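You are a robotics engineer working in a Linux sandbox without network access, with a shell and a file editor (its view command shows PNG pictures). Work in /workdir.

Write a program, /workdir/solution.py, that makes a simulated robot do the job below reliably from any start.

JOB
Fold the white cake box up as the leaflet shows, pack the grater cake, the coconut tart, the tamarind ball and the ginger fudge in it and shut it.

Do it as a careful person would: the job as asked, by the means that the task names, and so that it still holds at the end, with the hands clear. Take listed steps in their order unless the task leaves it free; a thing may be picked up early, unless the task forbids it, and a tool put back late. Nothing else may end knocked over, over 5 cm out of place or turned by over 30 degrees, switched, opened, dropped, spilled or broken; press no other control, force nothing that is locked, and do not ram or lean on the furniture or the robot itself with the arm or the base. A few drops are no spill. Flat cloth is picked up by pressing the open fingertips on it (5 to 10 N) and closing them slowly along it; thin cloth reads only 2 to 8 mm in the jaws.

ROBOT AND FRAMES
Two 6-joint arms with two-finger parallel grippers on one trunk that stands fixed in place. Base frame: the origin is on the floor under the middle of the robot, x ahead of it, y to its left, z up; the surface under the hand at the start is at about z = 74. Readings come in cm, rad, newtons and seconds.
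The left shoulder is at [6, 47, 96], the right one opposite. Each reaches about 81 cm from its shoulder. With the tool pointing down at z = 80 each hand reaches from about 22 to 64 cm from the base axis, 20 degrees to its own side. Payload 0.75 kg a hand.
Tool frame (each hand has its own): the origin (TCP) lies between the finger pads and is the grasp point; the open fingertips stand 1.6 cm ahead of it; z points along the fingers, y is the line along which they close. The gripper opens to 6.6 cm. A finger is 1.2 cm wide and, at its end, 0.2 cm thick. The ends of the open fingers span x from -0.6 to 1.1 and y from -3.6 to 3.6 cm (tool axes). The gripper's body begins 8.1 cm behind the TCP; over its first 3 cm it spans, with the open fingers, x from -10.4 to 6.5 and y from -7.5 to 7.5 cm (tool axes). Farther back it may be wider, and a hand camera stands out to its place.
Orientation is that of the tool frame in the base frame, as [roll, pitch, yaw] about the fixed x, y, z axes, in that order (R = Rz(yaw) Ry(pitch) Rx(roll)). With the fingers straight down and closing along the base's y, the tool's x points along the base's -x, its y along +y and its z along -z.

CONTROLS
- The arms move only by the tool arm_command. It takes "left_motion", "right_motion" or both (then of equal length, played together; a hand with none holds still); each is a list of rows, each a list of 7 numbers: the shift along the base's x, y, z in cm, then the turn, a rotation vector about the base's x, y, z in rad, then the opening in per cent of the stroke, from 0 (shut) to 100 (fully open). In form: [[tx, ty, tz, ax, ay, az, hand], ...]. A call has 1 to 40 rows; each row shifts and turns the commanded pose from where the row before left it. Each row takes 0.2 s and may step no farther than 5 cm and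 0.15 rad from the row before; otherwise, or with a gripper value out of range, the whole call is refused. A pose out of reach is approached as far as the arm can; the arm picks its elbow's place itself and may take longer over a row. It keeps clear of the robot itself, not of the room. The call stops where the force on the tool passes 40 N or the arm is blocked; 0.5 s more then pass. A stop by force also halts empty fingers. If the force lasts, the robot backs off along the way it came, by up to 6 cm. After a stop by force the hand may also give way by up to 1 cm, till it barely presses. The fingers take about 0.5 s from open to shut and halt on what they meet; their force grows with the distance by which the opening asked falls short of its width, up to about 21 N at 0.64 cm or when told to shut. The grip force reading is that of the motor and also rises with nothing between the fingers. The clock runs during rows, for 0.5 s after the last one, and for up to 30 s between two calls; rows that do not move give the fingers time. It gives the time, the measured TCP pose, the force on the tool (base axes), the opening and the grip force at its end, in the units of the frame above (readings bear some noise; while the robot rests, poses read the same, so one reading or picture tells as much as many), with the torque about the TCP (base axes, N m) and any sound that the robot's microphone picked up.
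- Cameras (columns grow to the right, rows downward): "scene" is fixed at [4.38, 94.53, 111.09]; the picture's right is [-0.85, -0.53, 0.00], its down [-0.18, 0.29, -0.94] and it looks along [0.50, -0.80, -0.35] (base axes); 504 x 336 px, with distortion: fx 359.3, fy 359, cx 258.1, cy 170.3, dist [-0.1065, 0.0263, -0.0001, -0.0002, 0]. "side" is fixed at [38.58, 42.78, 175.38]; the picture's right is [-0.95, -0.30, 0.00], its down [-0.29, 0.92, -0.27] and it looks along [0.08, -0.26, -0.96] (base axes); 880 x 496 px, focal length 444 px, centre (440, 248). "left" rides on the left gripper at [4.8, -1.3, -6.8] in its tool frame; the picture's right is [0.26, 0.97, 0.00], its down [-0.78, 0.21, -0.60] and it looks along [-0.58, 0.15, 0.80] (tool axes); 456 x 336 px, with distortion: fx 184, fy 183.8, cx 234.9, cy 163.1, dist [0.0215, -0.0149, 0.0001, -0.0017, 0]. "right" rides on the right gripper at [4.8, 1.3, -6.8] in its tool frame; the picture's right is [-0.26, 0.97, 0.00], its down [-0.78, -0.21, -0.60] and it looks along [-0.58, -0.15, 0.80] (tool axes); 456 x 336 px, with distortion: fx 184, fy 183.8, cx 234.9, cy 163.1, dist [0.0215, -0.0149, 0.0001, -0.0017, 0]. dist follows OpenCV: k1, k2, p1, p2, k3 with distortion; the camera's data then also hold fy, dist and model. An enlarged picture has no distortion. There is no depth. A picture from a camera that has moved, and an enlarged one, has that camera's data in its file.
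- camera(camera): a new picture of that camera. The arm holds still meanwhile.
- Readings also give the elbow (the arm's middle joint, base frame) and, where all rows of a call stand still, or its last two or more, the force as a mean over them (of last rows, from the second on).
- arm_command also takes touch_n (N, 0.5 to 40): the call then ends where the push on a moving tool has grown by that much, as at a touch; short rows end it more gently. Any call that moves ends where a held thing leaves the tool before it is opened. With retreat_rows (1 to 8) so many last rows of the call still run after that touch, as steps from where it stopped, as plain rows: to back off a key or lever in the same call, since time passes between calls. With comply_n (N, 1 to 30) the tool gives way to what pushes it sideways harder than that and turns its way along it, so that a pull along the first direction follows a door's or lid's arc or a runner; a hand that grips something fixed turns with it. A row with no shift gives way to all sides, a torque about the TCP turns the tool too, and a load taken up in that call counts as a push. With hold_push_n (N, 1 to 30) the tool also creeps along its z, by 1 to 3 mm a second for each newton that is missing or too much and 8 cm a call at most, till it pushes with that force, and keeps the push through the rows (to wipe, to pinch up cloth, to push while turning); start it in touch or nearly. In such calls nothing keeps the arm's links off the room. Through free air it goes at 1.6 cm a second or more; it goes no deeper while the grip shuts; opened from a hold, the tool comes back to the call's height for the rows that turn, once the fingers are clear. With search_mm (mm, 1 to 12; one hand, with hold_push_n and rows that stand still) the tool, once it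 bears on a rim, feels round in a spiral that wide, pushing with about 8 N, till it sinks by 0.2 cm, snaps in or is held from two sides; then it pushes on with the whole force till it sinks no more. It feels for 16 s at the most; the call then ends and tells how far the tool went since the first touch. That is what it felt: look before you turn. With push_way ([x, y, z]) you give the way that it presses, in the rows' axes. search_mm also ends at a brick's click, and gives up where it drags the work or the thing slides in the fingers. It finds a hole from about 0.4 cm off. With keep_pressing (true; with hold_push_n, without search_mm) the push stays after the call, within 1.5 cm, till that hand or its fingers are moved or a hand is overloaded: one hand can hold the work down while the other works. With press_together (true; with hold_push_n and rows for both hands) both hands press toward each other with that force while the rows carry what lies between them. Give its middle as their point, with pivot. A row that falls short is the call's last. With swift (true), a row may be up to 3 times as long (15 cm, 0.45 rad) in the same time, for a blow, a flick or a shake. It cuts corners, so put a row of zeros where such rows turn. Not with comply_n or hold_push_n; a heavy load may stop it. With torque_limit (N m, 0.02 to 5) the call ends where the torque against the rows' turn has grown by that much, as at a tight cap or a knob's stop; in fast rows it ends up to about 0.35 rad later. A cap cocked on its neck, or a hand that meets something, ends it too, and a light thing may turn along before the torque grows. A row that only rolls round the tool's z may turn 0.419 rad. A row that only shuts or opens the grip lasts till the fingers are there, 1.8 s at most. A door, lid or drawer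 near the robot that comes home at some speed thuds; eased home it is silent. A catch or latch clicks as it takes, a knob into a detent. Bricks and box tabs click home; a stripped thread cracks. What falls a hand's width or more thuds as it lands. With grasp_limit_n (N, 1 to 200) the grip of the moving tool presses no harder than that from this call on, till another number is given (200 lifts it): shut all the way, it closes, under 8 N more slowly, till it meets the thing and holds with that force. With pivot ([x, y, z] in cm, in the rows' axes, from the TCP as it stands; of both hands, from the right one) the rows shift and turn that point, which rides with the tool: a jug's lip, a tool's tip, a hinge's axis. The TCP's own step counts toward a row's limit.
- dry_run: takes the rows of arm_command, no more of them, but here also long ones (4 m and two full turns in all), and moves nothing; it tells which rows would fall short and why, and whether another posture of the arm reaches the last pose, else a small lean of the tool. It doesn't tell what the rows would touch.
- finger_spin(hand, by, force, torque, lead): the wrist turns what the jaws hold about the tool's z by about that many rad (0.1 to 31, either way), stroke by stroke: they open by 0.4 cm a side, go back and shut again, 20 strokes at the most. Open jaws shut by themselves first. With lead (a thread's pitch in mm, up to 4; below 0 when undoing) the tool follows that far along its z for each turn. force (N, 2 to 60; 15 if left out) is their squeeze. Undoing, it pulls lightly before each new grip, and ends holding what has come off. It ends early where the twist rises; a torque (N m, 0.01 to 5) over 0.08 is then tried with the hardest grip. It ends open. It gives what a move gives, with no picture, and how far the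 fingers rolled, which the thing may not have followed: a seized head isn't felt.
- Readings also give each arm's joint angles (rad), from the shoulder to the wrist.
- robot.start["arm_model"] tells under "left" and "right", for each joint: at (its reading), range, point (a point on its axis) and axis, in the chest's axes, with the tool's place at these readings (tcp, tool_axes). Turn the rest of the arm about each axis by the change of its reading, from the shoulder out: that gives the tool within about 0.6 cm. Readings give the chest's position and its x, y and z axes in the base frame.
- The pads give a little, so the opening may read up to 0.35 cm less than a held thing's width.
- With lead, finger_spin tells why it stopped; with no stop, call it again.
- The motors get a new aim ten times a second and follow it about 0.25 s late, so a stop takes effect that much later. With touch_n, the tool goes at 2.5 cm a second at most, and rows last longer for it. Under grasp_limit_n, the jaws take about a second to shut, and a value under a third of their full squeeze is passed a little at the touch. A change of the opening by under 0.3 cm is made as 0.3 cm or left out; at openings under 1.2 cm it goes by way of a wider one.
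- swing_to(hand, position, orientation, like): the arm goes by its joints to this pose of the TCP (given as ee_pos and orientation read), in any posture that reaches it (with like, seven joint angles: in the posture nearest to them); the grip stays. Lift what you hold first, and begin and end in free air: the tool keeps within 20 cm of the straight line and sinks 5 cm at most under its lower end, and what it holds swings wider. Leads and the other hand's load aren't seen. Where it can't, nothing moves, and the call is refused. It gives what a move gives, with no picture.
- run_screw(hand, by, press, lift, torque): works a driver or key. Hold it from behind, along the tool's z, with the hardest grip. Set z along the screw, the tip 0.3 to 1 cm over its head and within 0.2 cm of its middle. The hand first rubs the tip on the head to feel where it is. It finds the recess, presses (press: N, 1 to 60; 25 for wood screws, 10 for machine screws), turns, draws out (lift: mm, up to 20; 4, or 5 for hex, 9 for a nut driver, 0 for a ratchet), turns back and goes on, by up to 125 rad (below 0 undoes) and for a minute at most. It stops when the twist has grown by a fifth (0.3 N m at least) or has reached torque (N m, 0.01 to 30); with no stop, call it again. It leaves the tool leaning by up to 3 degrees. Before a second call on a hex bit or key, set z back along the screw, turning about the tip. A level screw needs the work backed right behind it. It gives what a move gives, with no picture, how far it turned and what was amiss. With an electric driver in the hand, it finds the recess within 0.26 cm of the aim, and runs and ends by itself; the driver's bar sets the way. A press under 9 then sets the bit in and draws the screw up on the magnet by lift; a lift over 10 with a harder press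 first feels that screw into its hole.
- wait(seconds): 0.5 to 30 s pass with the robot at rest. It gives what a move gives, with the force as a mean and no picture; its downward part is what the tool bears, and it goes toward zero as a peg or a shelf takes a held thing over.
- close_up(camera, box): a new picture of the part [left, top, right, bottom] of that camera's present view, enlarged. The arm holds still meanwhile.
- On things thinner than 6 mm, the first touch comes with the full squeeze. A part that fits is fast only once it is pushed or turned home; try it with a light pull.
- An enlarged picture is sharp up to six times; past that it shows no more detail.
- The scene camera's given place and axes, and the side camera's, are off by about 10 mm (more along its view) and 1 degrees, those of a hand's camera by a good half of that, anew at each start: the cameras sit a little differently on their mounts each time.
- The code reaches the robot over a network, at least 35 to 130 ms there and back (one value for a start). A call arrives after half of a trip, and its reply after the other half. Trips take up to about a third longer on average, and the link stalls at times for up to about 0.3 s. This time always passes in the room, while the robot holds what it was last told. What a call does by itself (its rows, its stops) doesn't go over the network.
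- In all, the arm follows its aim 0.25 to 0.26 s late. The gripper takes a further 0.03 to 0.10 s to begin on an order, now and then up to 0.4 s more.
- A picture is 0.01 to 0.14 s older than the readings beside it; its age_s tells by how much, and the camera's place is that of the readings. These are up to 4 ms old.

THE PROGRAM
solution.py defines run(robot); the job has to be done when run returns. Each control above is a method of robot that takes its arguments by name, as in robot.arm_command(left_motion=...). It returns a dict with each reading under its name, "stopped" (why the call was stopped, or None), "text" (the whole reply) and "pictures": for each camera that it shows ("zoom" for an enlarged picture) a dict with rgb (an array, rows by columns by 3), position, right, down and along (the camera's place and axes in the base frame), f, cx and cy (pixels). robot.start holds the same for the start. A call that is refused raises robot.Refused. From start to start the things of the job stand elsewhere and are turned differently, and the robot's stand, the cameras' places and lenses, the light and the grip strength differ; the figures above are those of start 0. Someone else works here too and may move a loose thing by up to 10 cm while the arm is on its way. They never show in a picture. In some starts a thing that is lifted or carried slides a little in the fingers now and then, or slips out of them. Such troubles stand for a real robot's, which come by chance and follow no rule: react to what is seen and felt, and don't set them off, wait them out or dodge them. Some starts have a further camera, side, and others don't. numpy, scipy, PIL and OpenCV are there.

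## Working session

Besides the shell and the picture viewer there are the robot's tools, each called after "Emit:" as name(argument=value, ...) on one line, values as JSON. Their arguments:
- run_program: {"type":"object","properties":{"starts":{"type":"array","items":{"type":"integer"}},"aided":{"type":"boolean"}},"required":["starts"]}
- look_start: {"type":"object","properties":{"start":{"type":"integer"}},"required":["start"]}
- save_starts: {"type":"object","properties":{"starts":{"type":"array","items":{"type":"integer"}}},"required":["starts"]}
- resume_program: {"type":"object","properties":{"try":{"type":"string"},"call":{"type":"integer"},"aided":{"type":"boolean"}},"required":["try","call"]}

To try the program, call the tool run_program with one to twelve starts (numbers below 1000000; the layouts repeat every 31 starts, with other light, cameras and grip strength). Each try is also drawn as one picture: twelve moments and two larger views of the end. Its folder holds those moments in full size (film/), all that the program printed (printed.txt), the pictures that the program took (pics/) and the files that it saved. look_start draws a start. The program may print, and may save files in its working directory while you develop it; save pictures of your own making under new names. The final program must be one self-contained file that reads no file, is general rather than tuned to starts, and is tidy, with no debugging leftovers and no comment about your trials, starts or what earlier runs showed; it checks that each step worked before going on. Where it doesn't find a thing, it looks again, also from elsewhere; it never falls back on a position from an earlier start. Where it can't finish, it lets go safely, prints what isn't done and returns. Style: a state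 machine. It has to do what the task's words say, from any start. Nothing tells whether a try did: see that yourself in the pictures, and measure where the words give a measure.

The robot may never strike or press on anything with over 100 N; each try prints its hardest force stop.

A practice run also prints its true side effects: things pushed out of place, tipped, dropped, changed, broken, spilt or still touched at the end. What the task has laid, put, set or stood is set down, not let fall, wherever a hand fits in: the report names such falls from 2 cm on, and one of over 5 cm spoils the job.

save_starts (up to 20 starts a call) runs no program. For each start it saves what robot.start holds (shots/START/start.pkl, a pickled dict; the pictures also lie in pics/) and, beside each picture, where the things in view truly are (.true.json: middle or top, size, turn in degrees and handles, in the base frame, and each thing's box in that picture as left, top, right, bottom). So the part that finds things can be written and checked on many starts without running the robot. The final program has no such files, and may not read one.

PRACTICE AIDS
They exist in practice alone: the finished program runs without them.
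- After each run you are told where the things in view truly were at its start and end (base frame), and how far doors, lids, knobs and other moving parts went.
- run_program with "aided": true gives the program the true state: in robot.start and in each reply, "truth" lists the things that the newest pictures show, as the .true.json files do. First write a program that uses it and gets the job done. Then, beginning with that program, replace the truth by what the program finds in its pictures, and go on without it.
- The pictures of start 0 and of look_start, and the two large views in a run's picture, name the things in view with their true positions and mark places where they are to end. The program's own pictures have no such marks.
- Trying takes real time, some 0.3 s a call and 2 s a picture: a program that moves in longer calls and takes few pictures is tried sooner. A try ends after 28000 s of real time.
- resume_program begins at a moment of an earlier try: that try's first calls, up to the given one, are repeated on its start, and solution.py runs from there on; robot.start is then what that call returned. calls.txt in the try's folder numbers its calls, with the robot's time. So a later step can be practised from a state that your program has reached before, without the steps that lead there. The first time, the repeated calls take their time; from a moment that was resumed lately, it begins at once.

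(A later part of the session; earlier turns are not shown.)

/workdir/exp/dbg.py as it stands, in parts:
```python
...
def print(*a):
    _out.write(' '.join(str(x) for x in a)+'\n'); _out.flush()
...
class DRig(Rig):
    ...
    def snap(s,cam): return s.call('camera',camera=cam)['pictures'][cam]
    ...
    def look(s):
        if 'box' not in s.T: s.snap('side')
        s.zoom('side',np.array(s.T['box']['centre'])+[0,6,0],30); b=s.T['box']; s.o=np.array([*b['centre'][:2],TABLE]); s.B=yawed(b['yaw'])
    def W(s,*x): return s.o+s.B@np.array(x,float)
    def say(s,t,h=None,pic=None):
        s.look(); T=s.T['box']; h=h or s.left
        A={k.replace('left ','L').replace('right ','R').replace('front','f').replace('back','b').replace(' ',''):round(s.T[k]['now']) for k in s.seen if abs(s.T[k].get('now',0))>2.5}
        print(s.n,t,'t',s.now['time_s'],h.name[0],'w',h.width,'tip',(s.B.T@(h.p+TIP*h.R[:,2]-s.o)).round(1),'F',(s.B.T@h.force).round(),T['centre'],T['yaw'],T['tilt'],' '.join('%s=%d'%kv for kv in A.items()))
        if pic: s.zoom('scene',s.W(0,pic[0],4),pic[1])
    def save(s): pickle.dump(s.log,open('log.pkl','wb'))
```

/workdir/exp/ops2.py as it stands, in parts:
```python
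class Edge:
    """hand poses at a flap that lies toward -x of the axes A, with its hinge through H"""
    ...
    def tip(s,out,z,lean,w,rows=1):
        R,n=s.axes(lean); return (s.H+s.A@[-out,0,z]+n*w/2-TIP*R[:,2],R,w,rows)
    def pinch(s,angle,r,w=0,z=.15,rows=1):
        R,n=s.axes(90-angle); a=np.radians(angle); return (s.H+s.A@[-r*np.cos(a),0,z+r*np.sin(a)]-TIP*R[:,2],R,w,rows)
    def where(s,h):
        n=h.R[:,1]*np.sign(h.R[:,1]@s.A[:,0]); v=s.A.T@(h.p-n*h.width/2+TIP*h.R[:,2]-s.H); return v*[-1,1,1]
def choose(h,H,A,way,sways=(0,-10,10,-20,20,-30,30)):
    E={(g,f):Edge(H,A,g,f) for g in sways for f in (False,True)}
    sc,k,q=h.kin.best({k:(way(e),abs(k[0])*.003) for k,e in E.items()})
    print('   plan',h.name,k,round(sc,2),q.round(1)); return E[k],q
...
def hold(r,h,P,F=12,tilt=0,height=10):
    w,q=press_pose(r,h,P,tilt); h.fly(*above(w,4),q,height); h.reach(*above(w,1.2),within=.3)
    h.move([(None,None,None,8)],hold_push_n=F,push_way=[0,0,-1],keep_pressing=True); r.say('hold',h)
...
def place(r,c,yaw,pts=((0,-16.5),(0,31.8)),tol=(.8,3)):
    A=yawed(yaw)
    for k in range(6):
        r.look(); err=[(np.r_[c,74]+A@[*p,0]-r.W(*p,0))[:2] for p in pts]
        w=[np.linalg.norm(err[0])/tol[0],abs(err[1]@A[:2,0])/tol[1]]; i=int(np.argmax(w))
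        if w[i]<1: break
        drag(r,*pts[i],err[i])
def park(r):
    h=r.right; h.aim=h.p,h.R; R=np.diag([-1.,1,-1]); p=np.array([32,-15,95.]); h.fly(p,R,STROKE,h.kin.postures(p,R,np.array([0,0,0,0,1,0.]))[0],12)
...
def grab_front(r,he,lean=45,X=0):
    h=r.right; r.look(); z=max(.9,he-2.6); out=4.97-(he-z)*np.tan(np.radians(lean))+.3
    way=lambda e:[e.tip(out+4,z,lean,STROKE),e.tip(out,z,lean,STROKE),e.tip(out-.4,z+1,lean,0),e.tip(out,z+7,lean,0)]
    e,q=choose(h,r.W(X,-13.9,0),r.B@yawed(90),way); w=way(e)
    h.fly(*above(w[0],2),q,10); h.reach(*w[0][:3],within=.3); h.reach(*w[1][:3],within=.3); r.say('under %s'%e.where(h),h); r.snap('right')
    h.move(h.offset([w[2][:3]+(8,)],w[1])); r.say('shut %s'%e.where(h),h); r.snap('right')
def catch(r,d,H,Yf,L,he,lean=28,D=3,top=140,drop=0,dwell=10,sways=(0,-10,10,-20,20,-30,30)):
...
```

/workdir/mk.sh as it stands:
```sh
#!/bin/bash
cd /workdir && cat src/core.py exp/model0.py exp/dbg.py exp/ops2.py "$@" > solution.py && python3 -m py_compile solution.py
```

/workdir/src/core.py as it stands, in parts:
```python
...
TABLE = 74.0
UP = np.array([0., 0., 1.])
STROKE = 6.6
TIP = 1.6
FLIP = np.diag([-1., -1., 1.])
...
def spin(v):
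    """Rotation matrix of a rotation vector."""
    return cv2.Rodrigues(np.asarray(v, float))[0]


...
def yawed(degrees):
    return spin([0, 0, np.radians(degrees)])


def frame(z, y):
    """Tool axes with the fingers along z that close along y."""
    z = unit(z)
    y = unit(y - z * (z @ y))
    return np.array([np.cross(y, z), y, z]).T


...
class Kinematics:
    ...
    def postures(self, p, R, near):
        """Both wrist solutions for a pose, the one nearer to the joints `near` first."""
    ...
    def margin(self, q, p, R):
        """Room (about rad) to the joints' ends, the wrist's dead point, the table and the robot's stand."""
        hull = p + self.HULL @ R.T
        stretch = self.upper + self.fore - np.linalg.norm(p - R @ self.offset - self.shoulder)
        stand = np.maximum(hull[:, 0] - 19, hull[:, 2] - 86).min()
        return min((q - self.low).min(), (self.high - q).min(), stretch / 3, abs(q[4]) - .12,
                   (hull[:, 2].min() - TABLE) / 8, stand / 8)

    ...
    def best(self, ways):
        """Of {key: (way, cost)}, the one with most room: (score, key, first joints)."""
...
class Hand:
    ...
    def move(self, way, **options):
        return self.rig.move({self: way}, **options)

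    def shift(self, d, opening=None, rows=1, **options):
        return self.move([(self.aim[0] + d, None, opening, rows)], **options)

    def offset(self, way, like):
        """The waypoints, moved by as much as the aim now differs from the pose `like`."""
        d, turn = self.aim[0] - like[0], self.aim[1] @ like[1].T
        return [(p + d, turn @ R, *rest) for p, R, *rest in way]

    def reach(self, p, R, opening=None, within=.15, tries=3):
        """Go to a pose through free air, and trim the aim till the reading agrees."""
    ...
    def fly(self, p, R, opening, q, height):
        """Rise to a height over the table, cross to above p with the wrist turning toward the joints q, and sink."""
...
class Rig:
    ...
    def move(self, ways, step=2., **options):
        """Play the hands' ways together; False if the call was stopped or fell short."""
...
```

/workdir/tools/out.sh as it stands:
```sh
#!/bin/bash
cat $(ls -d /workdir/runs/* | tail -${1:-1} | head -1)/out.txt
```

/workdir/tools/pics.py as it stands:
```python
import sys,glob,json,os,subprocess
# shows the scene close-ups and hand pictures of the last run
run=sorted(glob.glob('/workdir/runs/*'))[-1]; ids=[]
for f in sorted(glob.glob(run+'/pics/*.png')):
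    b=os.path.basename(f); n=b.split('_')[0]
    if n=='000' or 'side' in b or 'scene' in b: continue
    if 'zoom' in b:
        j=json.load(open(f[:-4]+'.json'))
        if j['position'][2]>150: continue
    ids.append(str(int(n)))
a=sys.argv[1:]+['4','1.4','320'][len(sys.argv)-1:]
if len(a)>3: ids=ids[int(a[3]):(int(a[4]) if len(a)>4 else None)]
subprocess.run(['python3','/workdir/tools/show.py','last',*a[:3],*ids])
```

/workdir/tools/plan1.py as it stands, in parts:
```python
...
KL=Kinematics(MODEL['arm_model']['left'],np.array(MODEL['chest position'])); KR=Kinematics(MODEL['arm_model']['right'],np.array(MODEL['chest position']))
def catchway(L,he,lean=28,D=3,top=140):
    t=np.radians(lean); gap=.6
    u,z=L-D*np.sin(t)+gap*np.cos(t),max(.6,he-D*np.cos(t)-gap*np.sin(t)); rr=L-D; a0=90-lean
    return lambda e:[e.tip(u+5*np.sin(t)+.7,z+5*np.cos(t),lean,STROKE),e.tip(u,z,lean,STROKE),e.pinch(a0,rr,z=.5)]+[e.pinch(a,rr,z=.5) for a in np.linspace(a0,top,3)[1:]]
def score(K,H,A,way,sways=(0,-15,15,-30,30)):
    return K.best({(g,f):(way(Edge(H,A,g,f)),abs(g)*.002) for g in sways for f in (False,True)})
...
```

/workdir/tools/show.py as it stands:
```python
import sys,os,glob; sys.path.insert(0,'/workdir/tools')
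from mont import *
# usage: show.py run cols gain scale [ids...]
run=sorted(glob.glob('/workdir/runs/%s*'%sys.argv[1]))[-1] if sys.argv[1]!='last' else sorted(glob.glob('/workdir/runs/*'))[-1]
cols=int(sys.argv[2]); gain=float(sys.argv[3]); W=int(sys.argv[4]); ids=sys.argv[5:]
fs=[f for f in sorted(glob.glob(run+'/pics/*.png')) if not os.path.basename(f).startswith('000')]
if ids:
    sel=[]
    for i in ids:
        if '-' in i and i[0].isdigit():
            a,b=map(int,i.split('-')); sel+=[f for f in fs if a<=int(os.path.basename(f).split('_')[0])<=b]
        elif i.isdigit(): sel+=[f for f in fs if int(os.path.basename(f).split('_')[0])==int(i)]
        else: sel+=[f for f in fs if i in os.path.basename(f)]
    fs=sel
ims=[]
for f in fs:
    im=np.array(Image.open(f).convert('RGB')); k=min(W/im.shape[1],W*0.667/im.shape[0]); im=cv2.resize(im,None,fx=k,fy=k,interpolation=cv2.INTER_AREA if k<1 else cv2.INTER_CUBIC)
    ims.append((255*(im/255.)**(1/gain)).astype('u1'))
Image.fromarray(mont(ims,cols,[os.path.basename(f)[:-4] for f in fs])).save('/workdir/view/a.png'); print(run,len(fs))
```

```bash
cd /workdir; cat tools/topview.py; cat tools/mont.py; ls tools
```

```text
import sys,pickle,json,numpy as np,cv2
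from PIL import Image
sys.path.insert(0,'/workdir/tools')
def proj(c,P):
    q=np.asarray(P,float)-c['position']; z=q@c['along']; x=q@c['right']/z; y=q@c['down']/z
    if 'dist' in c and c['dist'] is not None:
        k1,k2,p1,p2,k3=c['dist']; r=x*x+y*y; g=1+k1*r+k2*r*r+k3*r**3
        x,y=x*g+2*p1*x*y+p2*(r+2*x*x), y*g+p1*(r+2*y*y)+2*p2*x*y
    u=np.stack([c['f']*x+c['cx'],c.get('fy',c['f'])*y+c['cy']],-1); u[z<1]=-99
    return u
def top(c,z=74,s=4,x0=0,x1=90,y0=-40,y1=85):
    X,Y=np.meshgrid(np.arange(x1,x0,-1/s),np.arange(y1,y0,-1/s),indexing='ij')
    u=proj(c,np.stack([X,Y,0*X+z],-1)).astype('f4')
    im=cv2.remap(c['rgb'],u[...,0],u[...,1],cv2.INTER_LINEAR)
    for x in range(x0,x1,10): im[min(int((x1-x)*s),im.shape[0]-1),::3]=255,255,0
    for y in range(y0,y1,10): im[::3,min(int((y1-y)*s),im.shape[1]-1)]=255,255,0
    return im
if __name__=='__main__':
    from mont import mont
    ids=[int(a) for a in sys.argv[2:]]
    ims=[top(pickle.load(open(f'/workdir/shots/{i}/start.pkl','rb'))['pictures']['side'],s=3) for i in ids]
    ims=[(255*(im/255.)**(1/1.4)).astype('u1') for im in ims]
    Image.fromarray(mont(ims,int(sys.argv[1]),[str(i) for i in ids])).save('/workdir/view/a.png')
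import pickle,sys,numpy as np,cv2
from PIL import Image
def mont(ims,cols,labels=None):
    h=max(i.shape[0] for i in ims); w=max(i.shape[1] for i in ims)
    rows=(len(ims)+cols-1)//cols
    out=np.zeros((rows*h,cols*w,3),np.uint8)
    for k,i in enumerate(ims):
        i=i.copy()
        if labels: cv2.putText(i,str(labels[k]),(4,18),cv2.FONT_HERSHEY_SIMPLEX,0.6,(255,255,0),2)
        out[k//cols*h:k//cols*h+i.shape[0],k%cols*w:k%cols*w+i.shape[1]]=i
    return out
edges.py
layouts.py
mont.py
out.sh
pics.py
plan1.py
reach.py
show.py
topview.py
```

```bash
cd /workdir; python3 tools/topview.py 4 1 3 8 10 11 13 14 17 19 22 23 5
```

```text
(no output)
```

View /workdir/view/a.png

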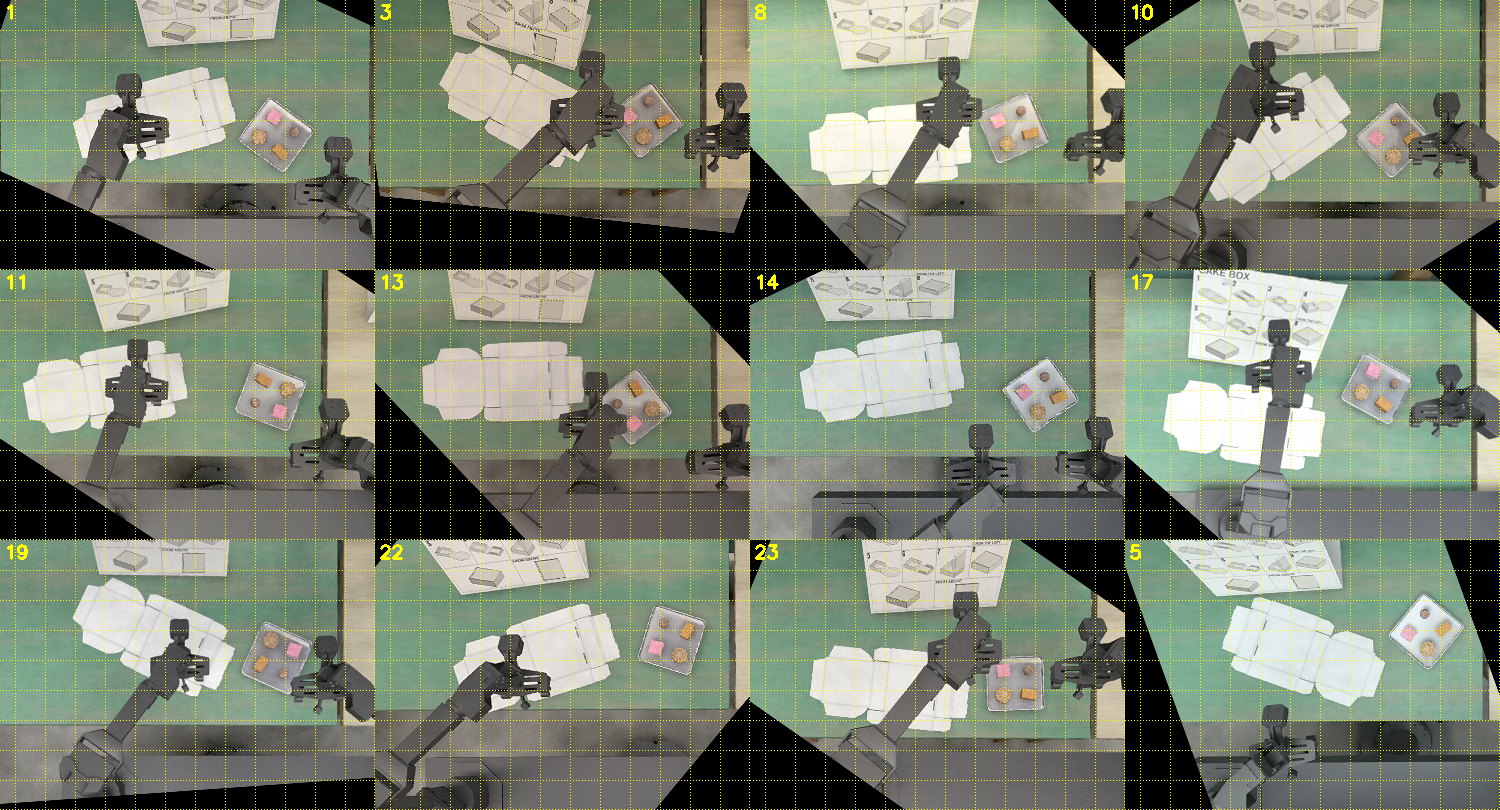

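```bash
cd /workdir; cat > tools/plan2.py <<'EOF'
import sys; sys.path.insert(0,'/workdir/tools')
from plan1 import *
def lidway(lean=20,L=20.24): return lambda e:[e.tip(L+1,0,lean,STROKE),e.tip(L*.57,L*.82,lean,STROKE)]
def grabway(he=3.1,lean=45):
    z=max(.9,he-2.6); out=4.97-(he-z)*np.tan(np.radians(lean))+.3
    return lambda e:[e.tip(out+4,z,lean,STROKE),e.tip(out,z,lean,STROKE),e.tip(out-.4,z+1,lean,0),e.tip(out,z+9,lean,0)]
for y in (20,26,32):
  for yaw in (-10,0,10,20):
    s=''
    for x in (38,41,44):
        o=np.array([x,y,TABLE]); B=yawed(yaw); out=[]
        for d,Ys in ((0,(-3,1)),(180,(-1,3))):
            A=B@yawed(d); b=max(score(KL,o+A@[-8.15,Y,0],A,catchway(4.9,4.,lean=25,top=138))[0] for Y in Ys); out.append('%5.2f'%b)
        for X in (0,4): out.append('%5.2f'%score(KL,o+B@[X,13.59,0],B@yawed(270),lidway(),sways=(0,-15,15))[0])
        for X in (-5,0): 
            b=score(KR,o+B@[X,-13.9,0],B@yawed(90),grabway(),sways=(0,-15,15,-30,30)); out.append('%5.2f(%3d)'%(b[0],b[1][0]))
        s+=' | %d '%x+' '.join(out)
    print(y,'%3d'%yaw,s,flush=True)
EOF
time python3 tools/plan2.py
```

```text
20 -10  | 38 -0.15  0.16  0.25  0.25  0.22( 15)  0.22( 15) | 41  0.07 -0.03  0.25  0.25  0.22( 15)  0.24(  0) | 44  0.17 -0.77  0.25  0.25  0.22( 15)  0.25(  0)
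20   0  | 38 -0.21  0.12  0.25  0.25  0.25(  0)  0.25(  0) | 41  0.05  0.07  0.25  0.25  0.25(  0)  0.25(  0) | 44  0.20 -0.05  0.25  0.25  0.25(  0)  0.25(  0)
20  10  | 38 -0.14  0.25  0.25  0.25  0.25(  0)  0.25(  0) | 41  0.07  0.07  0.25  0.25  0.25(  0)  0.22(-15) | 44  0.23  0.01  0.25  0.25  0.25(  0)  0.22(-15)
20  20  | 38  0.00  0.25  0.22  0.25  0.25(  0)  0.22(-15) | 41  0.17  0.22  0.25  0.25  0.22(-15)  0.18(-15) | 44  0.25  0.11  0.25  0.25  0.22(-15)  0.18(-30)
26 -10  | 38 -0.15  0.17  0.25  0.25  0.22( 15)  0.21( 15) | 41  0.07  0.10  0.25  0.25  0.22( 15)  0.23(  0) | 44  0.18 -0.25  0.25  0.25  0.19(  0)  0.22(  0)
26   0  | 38 -0.21  0.20  0.25  0.25  0.25(  0)  0.25(  0) | 41  0.05  0.17  0.25  0.25  0.25(  0)  0.19(  0) | 44  0.23  0.06  0.25  0.25  0.23(  0)  0.12(-15)
26  10  | 38 -0.14  0.25  0.25  0.25  0.25(  0)  0.22(-15) | 41  0.07  0.20  0.25  0.25  0.19(  0)  0.16(-15) | 44  0.25  0.03  0.25  0.25  0.22(-15)  0.07(-15)
26  20  | 38  0.01  0.25  0.22  0.25  0.22(-15)  0.08(-15) | 41  0.19  0.25  0.25  0.25  0.18(-15)  0.10(-30) | 44  0.25  0.14  0.25  0.25  0.10(-15)  0.01(-30)
32 -10  | 38 -0.15  0.22  0.25  0.25  0.12(  0)  0.15(  0) | 41  0.05  0.16  0.25  0.25  0.16(  0)  0.08(  0) | 44  0.22 -0.05  0.25  0.25  0.09(  0)  0.03(-15)
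32   0  | 38 -0.21  0.22  0.25  0.25  0.17(  0)  0.06(-15) | 41  0.05  0.17  0.25  0.25  0.10(  0)  0.05(-15) | 44  0.22  0.10  0.25  0.25  0.08(-15) -0.03(-30)
32  10  | 38 -0.14  0.25  0.25  0.25  0.16(-15)  0.01(-15) | 41  0.09  0.19  0.25  0.25  0.10(-15) -0.05(-30) | 44  0.25  0.17  0.25  0.25  0.02(-15) -0.12(-30)
32  20  | 38  0.01  0.25  0.22  0.25  0.05(-15) -0.05(-30) | 41  0.22  0.25  0.25  0.25  0.05(-30) -0.20(-30) | 44  0.25  0.20  0.25  0.25 -0.01(-30) -0.53(-30)
real	0m4.107s
user	0m4.143s
sys	0m0.060s
```

```bash
cd /workdir; cat >> exp/ops2.py <<'EOF'
def lift_lid(r,X=0,top=58,over=1.5,lean=20,N=4):
    h=r.left; r.look(); L=20.24
    e,q=choose(h,r.W(X,13.59,0),r.B@yawed(270),lambda e:[e.tip(L+1,0,lean,STROKE),e.tip(L*.57,L*.82,lean,STROKE)],sways=(0,))
    h.fly(*e.tip(L+1,4,lean,STROKE)[:3],q,10); h.reach(*e.tip(L+.8,.8,lean,STROKE)[:3]); h.shift(-.7*UP,rows=3)
    h.shift(e.A@[.8+over,0,0],rows=12,hold_push_n=1,push_way=[0,0,-1]); print('   edge',e.where(h),h.force)
    a=0
    for t in (4,9,16,25,35,47,top):
        d=e.A@[np.cos(np.radians(a))-np.cos(np.radians(t)),0,np.sin(np.radians(t))-np.sin(np.radians(a))]*L
        u=e.A@[np.cos(np.radians(a+t)/2),0,-np.sin(np.radians(a+t)/2)]
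        h.shift(d,rows=5,hold_push_n=N,push_way=[float(x) for x in u]); a=t
    r.say('%d %s'%(t,e.where(h))); h.shift(e.A@[-6,0,-4],rows=5); h.shift(e.A@[-4,0,0],rows=2); r.say('off')
def tipz(h): return (h.p+TIP*h.R[:,2])[2]-TABLE
def raise_to(r,z):
    h=r.right
    for k in range(3):
        d=z-tipz(h)
        if abs(d)>.4: h.shift(d*UP,rows=int(abs(d))+2)
    r.say('ramp',h)
def away(h,d=12):
    h.aim=h.p,h.R; h.shift(d*UP)
def ear(r,side,end,lean=18,rr=3,top=138,sways=(0,-15,15)):
    """side -1 left, +1 right; end -1 front, +1 back"""
    h=r.left; r.look(); t=np.radians(lean); u=r.B@[side*np.sin(t),0,np.cos(t)]; H=r.W(side*8.15,end*8.33,.15); d0=r.B@[0,end,0]
    def pose(a,s,w,g,f,rows=1):
        d=spin(u*np.radians(a)*side*end)@d0; R=frame(-u*np.cos(np.radians(g))-d*np.sin(np.radians(g)),np.cross(u,d)); R=R@FLIP if f else R
        return (H+u*s+d*rr-TIP*R[:,2],R,w,rows)
    way=lambda g,f:[pose(-4,8,4.5,g,f),pose(-4,2.2,4.5,g,f),pose(0,2.2,0,g,f,6)]+[pose(a,2.2,0,g,f) for a in np.linspace(0,top,13)[1:]]
    sc,k,q=h.kin.best({(g,f):(way(g,f),abs(g)*.003+(.05 if (way(g,f)[0][1][:,0]@d0)<0 and end<0 else 0)) for g in sways for f in (0,1)}); print('   plan ear',k,round(sc,2),q.round(1)); w=way(*k)
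    h.fly(*w[0][:3],q,12); h.reach(*w[1][:3],within=.25); r.say('straddle'); r.snap('left')
    w=h.offset(w[2:],w[1]); h.move(w[:1]); h.move(w[1:]+[(None,None,None,10)]); r.say('rolled',pic=(0,18))
    h.move(w[-2:6:-1]); h.move([(None,None,2.5,3)]); h.shift(6*u,rows=3); r.say('free')
EOF
cat > exp/e28.py <<'EOF'
def run(robot):
    r=DRig(robot); r.look(); park(r)
    place(r,(42.5,22.5),8)
    r.left.move([(r.W(0,20,16),None,None)],step=4); hold(r,r.right,r.W(0,-16.5,.3),F=15,tilt=30); lift_lid(r); park(r)
    hold(r,r.left,r.W(0,24,.3),F=5,height=16)
    grab_front(r,3.1,X=-4); away(r.left)
    raise_to(r,9.5)
    r.save()
EOF
./mk.sh exp/e28.py
```

```text
(no output)
```

Emit:
run_program(starts=[0], aided=true)

```text
start 0: the program ran to its end; ended at 74 s after 63 calls; force stops 0; side effects: sweet box inner is still touched; picture: runs/049_start0/film.png
truly, at the start (base frame, cm): white cake box middle [41.0, 19.8, 74.1], turned 17.0 degrees; grater cake middle [45.0, -8.2, 75.5], turned -69.0 degrees; white cake box inside top [41.0, 19.9, 74.3], turned 17.0 degrees; coconut tart middle [47.3, -15.9, 75.4], turned -73.0 degrees; tamarind ball middle [53.0, -5.7, 75.7], turned -73.0 degrees; ginger fudge middle [55.4, -13.4, 75.4], turned 7.0 degrees; white cake box left side middle [30.9, 16.7, 74.1], turned to 0.0 degrees (shut 90.0, open 0.0); white cake box left front ear middle [34.1, 5.9, 74.1], turned to -0.0 degrees (shut 90.0, open 0.0); white cake box front wall middle [44.2, 9.1, 74.1], turned to -0.0 degrees (shut 90.0, open 0.0); white cake box wall top middle [45.0, 6.4, 74.1], turned to -0.0 degrees (shut 90.0, open 0.0); white cake box left back ear middle [27.7, 27.3, 74.1], turned to 0.0 degrees (shut 90.0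, open 0.0); cooling tray middle [50.2, -10.8, 74.6], turned -73.0 degrees; white cake box inner wall middle [45.8, 3.8, 74.1], turned to 0.0 degrees (shut 90.0, open 0.0); white cake box back wall middle [37.9, 30.4, 74.1], turned to -0.0 degrees (shut 90.0, open 0.0); white cake box right side middle [51.2, 22.8, 74.1], turned to 0.0 degrees (shut 90.0, open 0.0); white cake box right front ear middle [54.4, 12.0, 74.1], turned to -0.0 degrees (shut 90.0, open 0.0)
truly, at the end (base frame, cm): white cake box middle [42.7, 19.9, 77.8], turned 11.0 degrees; grater cake middle [45.0, -8.5, 75.5], turned -70.0 degrees; white cake box inside top [42.7, 20.1, 77.9], turned 11.0 degrees; coconut tart middle [47.3, -15.9, 75.4], turned -73.0 degrees; tamarind ball middle [53.0, -5.7, 75.7], turned -73.0 degrees; ginger fudge middle [55.4, -13.4, 75.4], turned 7.0 degrees; white cake box inner wall middle [45.5, 5.0, 84.0], turned to 15.2 degrees (shut 90.0, open 0.0); white cake box wall top middle [45.2, 6.9, 82.1], turned to 7.2 degrees (shut 90.0, open 0.0); white cake box front wall middle [44.7, 9.5, 81.0], turned to 6.7 degrees (shut 90.0, open 0.0); white cake box left front ear middle [34.3, 7.3, 80.8], turned to 0.6 degrees (shut 90.0, open 0.0); white cake box lid flap middle [37.0, 50.8, 74.2], turned to 0.9 degrees (shut 90.0, open 0.0); white cake box lid middle [38.9, 40.8, 74.2], turned to 15.1 degrees (shut 90.0, open 0.0); white cake box right front ear middle [55.2, 11.2, 80.8], turned to 0.5 degrees (shut 90.0, open 0.0); white cake box right lid wing middle [48.2, 42.9, 74.2], turned to 0.1 degrees (shut 90.0, open 0.0); white cake box left lid wing middle [29.4, 39.3, 74.2], turned to 0.2 degrees (shut 90.0, open 0.0); white cake box left side middle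 [32.3, 18.0, 77.8], turned to 0.0 degrees (shut 90.0, open 0.0)
truly, parts that move: white cake box left side turns from 90 (shut) to 0 (open) degrees: 0 at the start, 0 to 0 on the way, 0 at the end; white cake box left front ear turns from 90 (shut) to 0 (open) degrees: -0 at the start, -0 to 0.6 on the way, 0.6 at the end; white cake box front wall turns from 90 (shut) to 0 (open) degrees: -0 at the start, -0 to 7.4 on the way, 6.7 at the end; white cake box wall top turns from 90 (shut) to 0 (open) degrees: -0 at the start, -0.2 to 13.5 on the way, 7.2 at the end; white cake box left back ear turns from 90 (shut) to 0 (open) degrees: 0 at the start, 0 to 0.1 on the way, 0.1 at the end; white cake box inner wall turns from 90 (shut) to 0 (open) degrees: 0 at the start, 0 to 21.6 on the way, 15.2 at the end; white cake box back wall turns from 90 (shut) to 0 (open) degrees: -0 at the start, -2.8 to -0 on the way, -2.6 at the end; white cake box right side turns from 90 (shut) to 0 (open) degrees: 0 at the start, 0 to 0.1 on the way, 0.1 at the end
```

```bash
cd /workdir; tools/out.sh; tail -3 $(ls -d runs/* | tail -1)/calls.txt | cut -c1-150
```

```text
11 drag t 10.2 l w 0.0 tip [ -0.2 -15.6   3.1] F [-1.  2. -5.] [39.9, 22.0, 74.2] 16.0 0 
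20 drag t 21.4 l w 0.0 tip [ 0.2 31.6  4.9] F [-3.  1. -7.] [42.5, 22.1, 74.1] 9.0 0 
27 hold t 29.6 r w 0.0 tip [ -0.  -16.4   0.8] F [-11. -10.  17.] [42.9, 22.8, 74.2] 10.0 0 
   plan left (0, True) 0.25 [-0.4  0.4  2.2  0.5  0.7 -0.7]
   edge [20.15  0.12 -0.01] [ 2.8 17.7  4.7]
42 58 [11.14 -0.17 16.9 ] t 49.5 l w 6.6 tip [ 0.1 21.8 18. ] F [-7. 10.  5.] [43.1, 22.6, 74.2] 11.0 0 lidflap=8 lid=55
45 off t 52.0 l w 6.6 tip [-0.5 30.7 14.3] F [-11.  -2.  -2.] [43.2, 22.6, 74.2] 10.0 0 lid=14
50 hold t 60.2 l w 0.0 tip [ 0.3 24.6  0.2] F [-2.  1. 17.] [42.9, 22.1, 75.6] 10.0 5 lid=8 bwall=-3
   plan right (0, False) 0.22 [ 0.7  0.9  1.2  1.   0.8 -0.1]
55 under [ 3.11 -0.15  0.84] t 64.8 r w 6.6 tip [ -3.9 -14.7   3.2] F [-12.  -8.   4.] [42.9, 22.1, 75.4] 10.0 4 lid=7 bwall=-3
58 shut [1.79 0.58 1.37] t 67.8 r w 0.31 tip [ -4.1 -15.4   1.5] F [ 8. 11.  0.] [42.7, 21.8, 74.2] 9.0 1 innerwall=19 walltop=13 fwall=5 bwall=-3
63 ramp t 73.6 r w 0.2 tip [ -4.1 -14.3   9.3] F [-1.  0. -6.] [42.7, 19.9, 77.8] 11.0 16 innerwall=15 walltop=7 fwall=7 lid=15
61 72.2 s arm_command
62 73.6 s arm_command
63 73.7 s close_up
```

```bash
cd /workdir; cat > exp/e29.py <<'EOF'
def run(robot):
    r=DRig(robot); r.look(); r.right.opening=0
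    catch(r,180,8.15,2,4.9,4.3,lean=25,drop=tipz(r.right)+.2); r.say('right',r.right); away(r.left,6)
    raise_to(r,9.5)
    print({k:r.T[k]['centre'] for k in r.seen if 'centre' in r.T[k] and ('side' in k)})
    catch(r,0,8.15,-2,4.9,4.3,lean=25,drop=tipz(r.right)+.2); r.say('right',r.right)
    r.save()
EOF
./mk.sh exp/e29.py
```

```text
(no output)
```

Emit:
resume_program(try="049_start0", call=63, aided=true)

```text
start 0: the program ran to its end; ended at 115 s after 49 calls; force stops 0; side effects: sweet box inner is still touched; picture: runs/050_start0/film.png
truly, at the start (base frame, cm): white cake box middle [41.0, 19.8, 74.1], turned 17.0 degrees; grater cake middle [45.0, -8.2, 75.5], turned -69.0 degrees; white cake box inside top [41.0, 19.9, 74.3], turned 17.0 degrees; coconut tart middle [47.3, -15.9, 75.4], turned -73.0 degrees; tamarind ball middle [53.0, -5.7, 75.7], turned -73.0 degrees; ginger fudge middle [55.4, -13.4, 75.4], turned 7.0 degrees; white cake box left side middle [30.9, 16.7, 74.1], turned to 0.0 degrees (shut 90.0, open 0.0); white cake box left front ear middle [34.1, 5.9, 74.1], turned to -0.0 degrees (shut 90.0, open 0.0); white cake box front wall middle [44.2, 9.1, 74.1], turned to -0.0 degrees (shut 90.0, open 0.0); white cake box wall top middle [45.0, 6.4, 74.1], turned to -0.0 degrees (shut 90.0, open 0.0); white cake box left back ear middle [27.7, 27.3, 74.1], turned to 0.0 degrees (shut 90.0, open 0.0); cooling tray middle [50.2, -10.8, 74.6], turned -73.0 degrees; white cake box inner wall middle [45.8, 3.8, 74.1], turned to 0.0 degrees (shut 90.0, open 0.0); white cake box back wall middle [37.9, 30.4, 74.1], turned to -0.0 degrees (shut 90.0, open 0.0); white cake box right side middle [51.2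, 22.8, 74.1], turned to 0.0 degrees (shut 90.0, open 0.0); white cake box right front ear middle [54.4, 12.0, 74.1], turned to -0.0 degrees (shut 90.0, open 0.0)
truly, at the end (base frame, cm): white cake box middle [41.9, 20.7, 74.3], turned 15.0 degrees; grater cake middle [45.0, -8.5, 75.5], turned -70.0 degrees; white cake box inside top [41.8, 20.9, 74.5], turned 15.0 degrees; coconut tart middle [47.3, -15.9, 75.4], turned -73.0 degrees; tamarind ball middle [53.0, -5.7, 75.7], turned -73.0 degrees; ginger fudge middle [55.4, -13.4, 75.4], turned 7.0 degrees; white cake box inner wall middle [46.1, 5.5, 77.3], turned to 19.0 degrees (shut 90.0, open 0.0); white cake box left side middle [33.4, 18.4, 76.9], turned to 75.0 degrees (shut 90.0, open 0.0); white cake box wall top middle [45.6, 7.5, 75.6], turned to 10.3 degrees (shut 90.0, open 0.0); white cake box front wall middle [44.8, 10.1, 74.9], turned to 13.0 degrees (shut 90.0, open 0.0); white cake box left front ear middle [36.0, 7.5, 76.8], turned to -10.1 degrees (shut 90.0, open 0.0); white cake box left back ear middle [30.5, 29.1, 76.9], turned to -0.9 degrees (shut 90.0, open 0.0); white cake box right front ear middle [54.4, 12.5, 75.9], turned to -1.5 degrees (shut 90.0, open 0.0); cooling tray middle [50.2, -10.8, 74.6], turned -73.0 degrees; white cake box back wall middle [38.9, 31.4, 74.3], turned to -0.0 degrees (shut 90.0, open 0.0); white cake box right side middle [51.3, 23.3, 76.0], turned to 49.1 degrees (shut 90.0, open 0.0)
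truly, parts that move: white cake box left side turns from 90 (shut) to 0 (open) degrees: 0 at the start, 0 to 138.8 on the way, 75 at the end; white cake box left front ear turns from 90 (shut) to 0 (open) degrees: -0 at the start, -18.2 to 0.6 on the way, -10.1 at the end; white cake box front wall turns from 90 (shut) to 0 (open) degrees: -0 at the start, -0 to 16.2 on the way, 13 at the end; white cake box wall top turns from 90 (shut) to 0 (open) degrees: -0 at the start, -0.2 to 13.5 on the way, 10.3 at the end; white cake box left back ear turns from 90 (shut) to 0 (open) degrees: 0 at the start, -6 to 4.6 on the way, -0.9 at the end; white cake box inner wall turns from 90 (shut) to 0 (open) degrees: 0 at the start, 0 to 21.6 on the way, 19 at the end; white cake box back wall turns from 90 (shut) to 0 (open) degrees: -0 at the start, -2.8 to 6.1 on the way, -0 at the end; white cake box right side turns from 90 (shut) to 0 (open) degrees: 0 at the start, 0 to 102.1 on the way, 49.1 at the end
```

```bash
cd /workdir; tools/out.sh; tail -1 $(ls -d runs/* | tail -1)/calls.txt | cut -c1-150; python3 tools/pics.py 4 1.4 320
```

```text
   plan left (20, True) -0.07 [ 0.3  1.1  0.7  0.5  1.6 -1. ]
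10 ready [4.13 0.03 1.38] t 81.2 l w 6.6 tip [ 9.3 -1.9  2.8] F [ 8. -5. -6.] [42.7, 19.8, 77.8] 11.0 16 innerwall=14 walltop=6 fwall=8 Rbear=4 bwall=3
13 shut [ 1.5  -0.57  2.2 ] t 84.3 l w 0.61 tip [ 9.5 -2.7  2.3] F [15. -5. -1.] [42.3, 20.8, 74.7] 13.0 2 Rside=49 innerwall=21 walltop=12 fwall=10
  ! 17 left  n: row 10 (row 10: the arm can't take that pose from this posture; short by 0.3 cm and 0.105 rad)
18 rolled [-0.47  0.47  3.17] t 87.3 l w 0.82 tip [ 7.3 -3.6  3. ] F [ 5. -8. -0.] [42.5, 20.9, 74.3] 12.0 1 Rside=101 innerwall=20 walltop=11 fwall=10 Rfear=-12
  ! 20 left  n: row 1 (row 1: the arm can't take that pose from this posture; short by 0.2 cm and 0.087 rad)
21 back t 88.2 l w 0.82 tip [ 7.2 -3.6  3. ] F [ 4. -6. -0.] [42.6, 20.9, 74.4] 12.0 1 Rside=102 innerwall=20 walltop=11 fwall=9 Rfear=-12
24 free t 90.8 l w 2.96 tip [ 5.3 -2.   8.1] F [ 6. -6. -7.] [41.8, 21.1, 74.5] 14.0 1 innerwall=21 walltop=12 fwall=8 Rside=52
25 right t 90.8 r w 0.2 tip [ -4.  -15.2   2.7] F [-7. -3.  3.] [41.8, 21.1, 74.5] 14.0 1 innerwall=21 walltop=12 fwall=8 Rside=52
29 ramp t 95.7 r w 0.2 tip [ -3.6 -14.5   9.4] F [-0.  2. -6.] [41.6, 19.9, 77.9] 13.0 15 innerwall=16 walltop=7 fwall=7 Rside=52
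{'right side': [51.0, 22.6, 79.3], 'left side': [31.3, 17.5, 78.4]}
   plan left (0, False) 0.11 [ 1.1  0.4  2.  -0.6  0.8  0.2]
35 ready [4.23 0.02 1.26] t 100.8 l w 6.56 tip [-10.3  -1.4   2.6] F [-6.  9.  8.] [42.7, 19.4, 77.4] 12.0 15 innerwall=11 walltop=5 fwall=15 Lbear=5 bwall=4 Rside=50
38 shut [0.85 0.48 1.77] t 104.0 l w 0.95 tip [-10.4  -1.6   2. ] F [-4.  9. 10.] [43.4, 20.2, 74.1] 12.0 0 Lside=44 innerwall=18 walltop=10 fwall=16 Rside=49
42 rolled [-2.02  0.82  1.25] t 109.2 l w 0.24 tip [-6.7 -0.8  1.2] F [1. 7. 4.] [42.1, 20.1, 74.1] 17.0 0 Lside=139 innerwall=18 walltop=10 Lfear=-18 fwall=15 Lbear=-6 Rside=49
45 back t 111.9 l w 0.2 tip [-8.4 -1.5  2.5] F [ 3. -5. 16.] [42.1, 20.1, 74.1] 17.0 0 Lside=86 innerwall=18 walltop=10 fwall=15 Lfear=-14 Rside=49
48 free t 114.7 l w 3.03 tip [-9.2 -1.6  6.3] F [-0.  2. -6.] [41.9, 20.7, 74.3] 15.0 1 innerwall=19 Lside=75 walltop=10 fwall=13 Lfear=-10 Rside=49
49 right t 114.7 r w 0.2 tip [ -3.8 -15.1   2.7] F [-7. -5.  4.] [41.9, 20.7, 74.3] 15.0 1 innerwall=19 Lside=75 walltop=10 fwall=13 Lfear=-10 Rside=49
112 114.9 s close_up
/workdir/runs/050_start0 8
```

View /workdir/view/a.png

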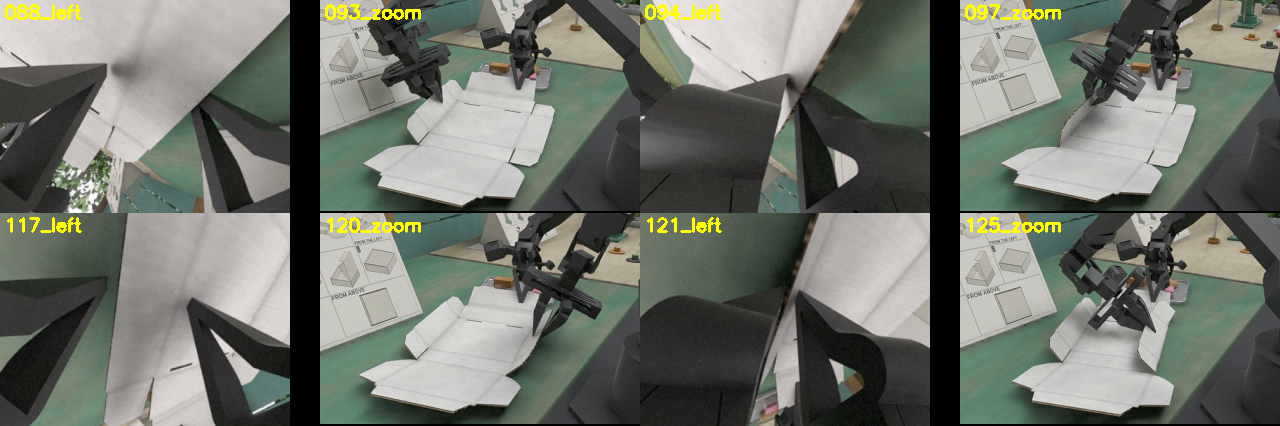

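```bash
cd /workdir; cat > tools/plan3.py <<'EOF'
import sys,pickle; sys.path.insert(0,'/workdir/tools')
from plan1 import *
np.set_printoptions(precision=2,suppress=True,linewidth=200)
L=pickle.load(open('/workdir/runs/050_start0/log.pkl','rb'))
for i in (10,14,16,17): 
    if 'left_joint angles' in L[i]: print(i,L[i]['left_joint angles'],L[i]['left_ee_pos'],L[i]['right_ee_pos'])
print([l['text'][:400] for l in L if 'out of reach' in l['text']][0])
o=np.array([42.7,19.9,TABLE]); B=yawed(11); A=B@yawed(180)
print(KL.low,KL.high)
for g,f in ((20,True),(20,False),(0,True),(30,True)):
    e=Edge(o+A@[-8.15,2,0],A,g,f); w=catchway(4.9,4.3,25)(e)[:2]+[e.pinch(a,1.9,z=.5) for a in (65,85,100,110,120,130,140)]
    q=max(KL.postures(*w[0][:2],np.zeros(6)),key=lambda q:q[4]); print(g,f)
    for x in w:
        q=KL.postures(*x[:2],q)[0]; print('  ',q,round(KL.margin(q,*x[:2]),2),(x[0]+KL.HULL@x[1].T)[:,2].min().round(1))
EOF
python3 tools/plan3.py
```

```text
17 [0.592, 0.574, 0.0, 1.894, -0.881, 0.084, -0.047] [49.53, 19.31, 78.27] [41.94, 4.13, 77.77]
time_s: 87.3
left_ee_pos: [49.53, 19.31, 78.27]
left_orientation: [2.594, 0.312, 1.555]
left_ft_force: [6.0, -6.5, -0.2]
left_wrist_torque: [0.13, 0.24, 0.23]
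left_width: 0.82
left_grasp_force: 7.3
left_joint angles: [0.592, 0.574, 0.0, 1.894, -0.881, 0.084, -0.047]
left_elbow: [23.7, 35.1, 118.0]
left hand out of reach, approached as far as the arm can: row 10 (row 10: the arm can't take that pos
[-3.05 -1.82  0.03 -3.05 -1.83 -3.05] [3.05 1.22 3.11 3.05 2.2  3.05]
20 True
   [ 0.31  1.08  0.67  0.51  1.6  -1.03] 0.14 85.1
   [ 0.33  1.02  0.95  0.53  1.4  -1.12] 0.2 80.5
   [ 0.34  1.01  0.98  0.53  1.38 -1.13] 0.21 80.0
   [ 0.41  0.76  1.41  0.44  0.88 -1.22] 0.46 81.5
   [ 0.48  0.64  1.66  0.34  0.51 -1.2 ] 0.39 81.2
   [ 0.54  0.6   1.8   0.15  0.26 -1.04] 0.14 80.5
   [ 0.6   0.59  1.91 -1.23  0.1   0.32] -0.02 79.6
   [ 0.66  0.61  1.99 -2.26  0.3   1.35] 0.18 78.1
   [ 0.72  0.66  2.04 -2.4   0.56  1.48] 0.23 75.8
20 False
   [0.31 1.08 0.67 0.51 1.6  2.11] 0.14 85.4
   [0.33 1.02 0.95 0.53 1.4  2.02] 0.2 80.9
   [0.34 1.01 0.98 0.53 1.38 2.01] 0.21 80.4
   [0.41 0.76 1.41 0.44 0.88 1.92] 0.46 81.8
   [0.48 0.64 1.66 0.35 0.51 1.94] 0.39 81.5
   [0.54 0.6  1.8  0.16 0.26 2.1 ] 0.14 80.8
   [ 0.6   0.59  1.91 -1.23  0.1   3.47] -0.42 80.0
   [ 0.66  0.61  1.99 -2.27  0.3   4.49] -1.44 78.1
   [ 0.72  0.66  2.04 -2.4   0.56  4.63] -1.57 75.8
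0 True
   [ 0.41  1.3   0.2   0.26  2.   -0.9 ] -0.9 86.9
   [ 0.43  1.37  0.2   0.27  1.93 -0.9 ] -0.15 82.3
   [ 0.44  1.32  0.3   0.26  1.86 -0.91] -0.1 81.8
   [ 0.52  0.89  1.11  0.06  1.21 -0.88] 0.33 84.2
   [ 0.6   0.75  1.4  -0.16  0.88 -0.68] 0.48 83.9
   [ 0.66  0.69  1.55 -0.41  0.71 -0.43] 0.53 82.8
   [ 0.73  0.67  1.67 -0.77  0.61 -0.05] 0.49 80.8
   [ 0.79  0.68  1.76 -1.18  0.62  0.39] 0.5 78.6
   [ 0.85  0.73  1.81 -1.51  0.72  0.75] 0.28 76.2
30 True
   [ 0.26  0.98  0.92  0.66  1.42 -1.16] 0.24 83.6
   [ 0.28  0.96  1.13  0.7   1.26 -1.27] 0.26 79.1
   [ 0.29  0.96  1.15  0.7   1.25 -1.28] 0.27 78.6
   [ 0.35  0.74  1.52  0.71  0.8  -1.49] 0.48 79.9
   [ 0.42  0.64  1.75  0.84  0.45 -1.72] 0.33 79.6
   [ 0.47  0.6   1.87  1.21  0.23 -2.14] 0.11 79.0
   [ 0.52  0.59  1.98  2.56  0.17 -3.53] -0.48 78.2
   [ 0.57  0.62  2.06  3.21  0.38 -4.22] -1.17 77.2
   [ 0.63  0.67  2.11  3.39  0.62 -4.42] -1.37 75.4
```

```bash
cd /workdir; cat >> exp/ops2.py <<'EOF'
DOWN=[0,0,-1]
def catch(r,d,H,Yf,L,he,lean=25,D=3,top=140,drop=False,dwell=10,sways=(0,-10,10,-20,20,-30,30),z0=.15,push=3):
    h=r.left; r.look(); A=r.B@yawed(d); t=np.radians(lean); gap=.6; P=r.o+A@[-H,Yf,0]
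    u,z=L-D*np.sin(t)+gap*np.cos(t),max(.6,he-D*np.cos(t)-gap*np.sin(t)); rr=L-D; a0=90-lean
    def way(g,g1,f):
        e=Edge(P,A,g,f); w=[e.tip(u+5*np.sin(t)+.7,z+5*np.cos(t),lean,STROKE),e.tip(u+.7,z,lean,STROKE),e.tip(u,z,lean,STROKE),e.pinch(a0,rr,z=z0+.2,rows=12)]
        return w+[Edge(P,A,np.interp(a,(a0,105),(g,g1)),f).pinch(a,rr,z=z0+.2) for a in np.linspace(a0,top,13)[1:]]
    sc,k,q=h.kin.best({(g,g1,f):(way(g,g1,f),abs(g)*.002+abs(g-g1)*.003) for g in sways for g1 in {g,0} for f in (0,1)}); print('   plan',k,round(sc,2),q.round(1)); w=way(*k); e=Edge(P,A)
    h.fly(*w[0][:3],q,12); h.reach(*w[1][:3],within=.2); h.reach(*w[2][:3],within=.2); r.say('ready %s'%e.where(h)); r.snap('left')
    w=h.offset(w[3:],w[2]); ways={h:w[:1]}
    if drop: g=r.right; ways[g]=[(g.aim[0]-(g.aim[0]-g.p+[0,0,tipz(g)-.1])*UP,None,None,12)]
    r.move(ways); r.say('shut %s'%e.where(h))
    h.move(w[1:]+[(None,None,None,dwell)],hold_push_n=push,push_way=DOWN); r.say('rolled %s'%e.where(h),pic=(H*(d==270),20))
    h.move(w[-2:2:-1]); r.say('back'); h.move([(None,None,3,3)]); h.shift(-6*h.aim[1][:,2],rows=3); r.say('free')
EOF
cat > exp/e29.py <<'EOF'
def run(robot):
    r=DRig(robot); r.look(); r.right.opening=0
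    catch(r,180,8.15,0,4.9,3.8,drop=True); r.say('right',r.right); away(r.left,6)
    raise_to(r,9.5)
    catch(r,0,8.15,-2,4.9,4.3,drop=True); r.say('right',r.right)
    ear(r,-1,1); ear(r,1,1)
    r.save()
EOF
./mk.sh exp/e29.py
```

```text
(no output)
```

Emit:
resume_program(try="049_start0", call=63, aided=true)

```text
start 0: the program ran to its end; ended at 161 s after 76 calls; force stops 0; side effects: sweet box inner is still touched; picture: runs/051_start0/film.png
truly, at the start (base frame, cm): white cake box middle [41.0, 19.8, 74.1], turned 17.0 degrees; grater cake middle [45.0, -8.2, 75.5], turned -69.0 degrees; white cake box inside top [41.0, 19.9, 74.3], turned 17.0 degrees; coconut tart middle [47.3, -15.9, 75.4], turned -73.0 degrees; tamarind ball middle [53.0, -5.7, 75.7], turned -73.0 degrees; ginger fudge middle [55.4, -13.4, 75.4], turned 7.0 degrees; white cake box left side middle [30.9, 16.7, 74.1], turned to 0.0 degrees (shut 90.0, open 0.0); white cake box left front ear middle [34.1, 5.9, 74.1], turned to -0.0 degrees (shut 90.0, open 0.0); white cake box front wall middle [44.2, 9.1, 74.1], turned to -0.0 degrees (shut 90.0, open 0.0); white cake box wall top middle [45.0, 6.4, 74.1], turned to -0.0 degrees (shut 90.0, open 0.0); white cake box left back ear middle [27.7, 27.3, 74.1], turned to 0.0 degrees (shut 90.0, open 0.0); cooling tray middle [50.2, -10.8, 74.6], turned -73.0 degrees; white cake box inner wall middle [45.8, 3.8, 74.1], turned to 0.0 degrees (shut 90.0, open 0.0); white cake box back wall middle [37.9, 30.4, 74.1], turned to -0.0 degrees (shut 90.0, open 0.0); white cake box right side middle [51.2, 22.8, 74.1], turned to 0.0 degrees (shut 90.0, open 0.0); white cake box right front ear middle [54.4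, 12.0, 74.1], turned to -0.0 degrees (shut 90.0, open 0.0)
truly, at the end (base frame, cm): white cake box middle [41.3, 20.8, 74.2], turned 16.0 degrees; grater cake middle [45.0, -8.5, 75.5], turned -70.0 degrees; white cake box inside top [41.3, 21.0, 74.4], turned 16.0 degrees; coconut tart middle [47.3, -15.9, 75.4], turned -73.0 degrees; tamarind ball middle [53.0, -5.7, 75.7], turned -73.0 degrees; ginger fudge middle [55.4, -13.4, 75.4], turned 7.0 degrees; white cake box inner wall middle [45.8, 5.7, 77.4], turned to 18.3 degrees (shut 90.0, open 0.0); white cake box wall top middle [45.2, 7.7, 75.6], turned to 9.1 degrees (shut 90.0, open 0.0); white cake box right back ear middle [45.0, 31.3, 77.3], turned to 76.2 degrees (shut 90.0, open 0.0); white cake box front wall middle [44.4, 10.2, 74.9], turned to 14.9 degrees (shut 90.0, open 0.0); white cake box left front ear middle [35.5, 7.5, 76.6], turned to -11.5 degrees (shut 90.0, open 0.0); white cake box right side middle [49.9, 23.3, 76.5], turned to 71.3 degrees (shut 90.0, open 0.0); white cake box back wall middle [38.2, 31.5, 74.2], turned to -0.0 degrees (shut 90.0, open 0.0); white cake box right front ear middle [53.5, 12.7, 76.3], turned to -10.1 degrees (shut 90.0, open 0.0); white cake box right lid wing middle [44.5, 44.5, 75.9], turned to 0.4 degrees (shut 90.0, open 0.0); white cake box left back ear middle [32.9, 27.8, 77.3], turned to 74.0 degrees (shut 90.0, open 0.0)
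truly, parts that move: white cake box left side turns from 90 (shut) to 0 (open) degrees: 0 at the start, 0 to 140.3 on the way, 76.2 at the end; white cake box left front ear turns from 90 (shut) to 0 (open) degrees: -0 at the start, -23.4 to 0.7 on the way, -11.5 at the end; white cake box front wall turns from 90 (shut) to 0 (open) degrees: -0 at the start, -0 to 22.2 on the way, 14.9 at the end; white cake box wall top turns from 90 (shut) to 0 (open) degrees: -0 at the start, -0 to 9.5 on the way, 9.1 at the end; white cake box left back ear turns from 90 (shut) to 0 (open) degrees: 0 at the start, -8.2 to 134.9 on the way, 74 at the end; white cake box inner wall turns from 90 (shut) to 0 (open) degrees: 0 at the start, 0 to 18.3 on the way, 18.3 at the end; white cake box back wall turns from 90 (shut) to 0 (open) degrees: -0 at the start, -1.6 to 6.8 on the way, -0 at the end; white cake box right side turns from 90 (shut) to 0 (open) degrees: 0 at the start, 0 to 138.9 on the way, 71.3 at the end
```

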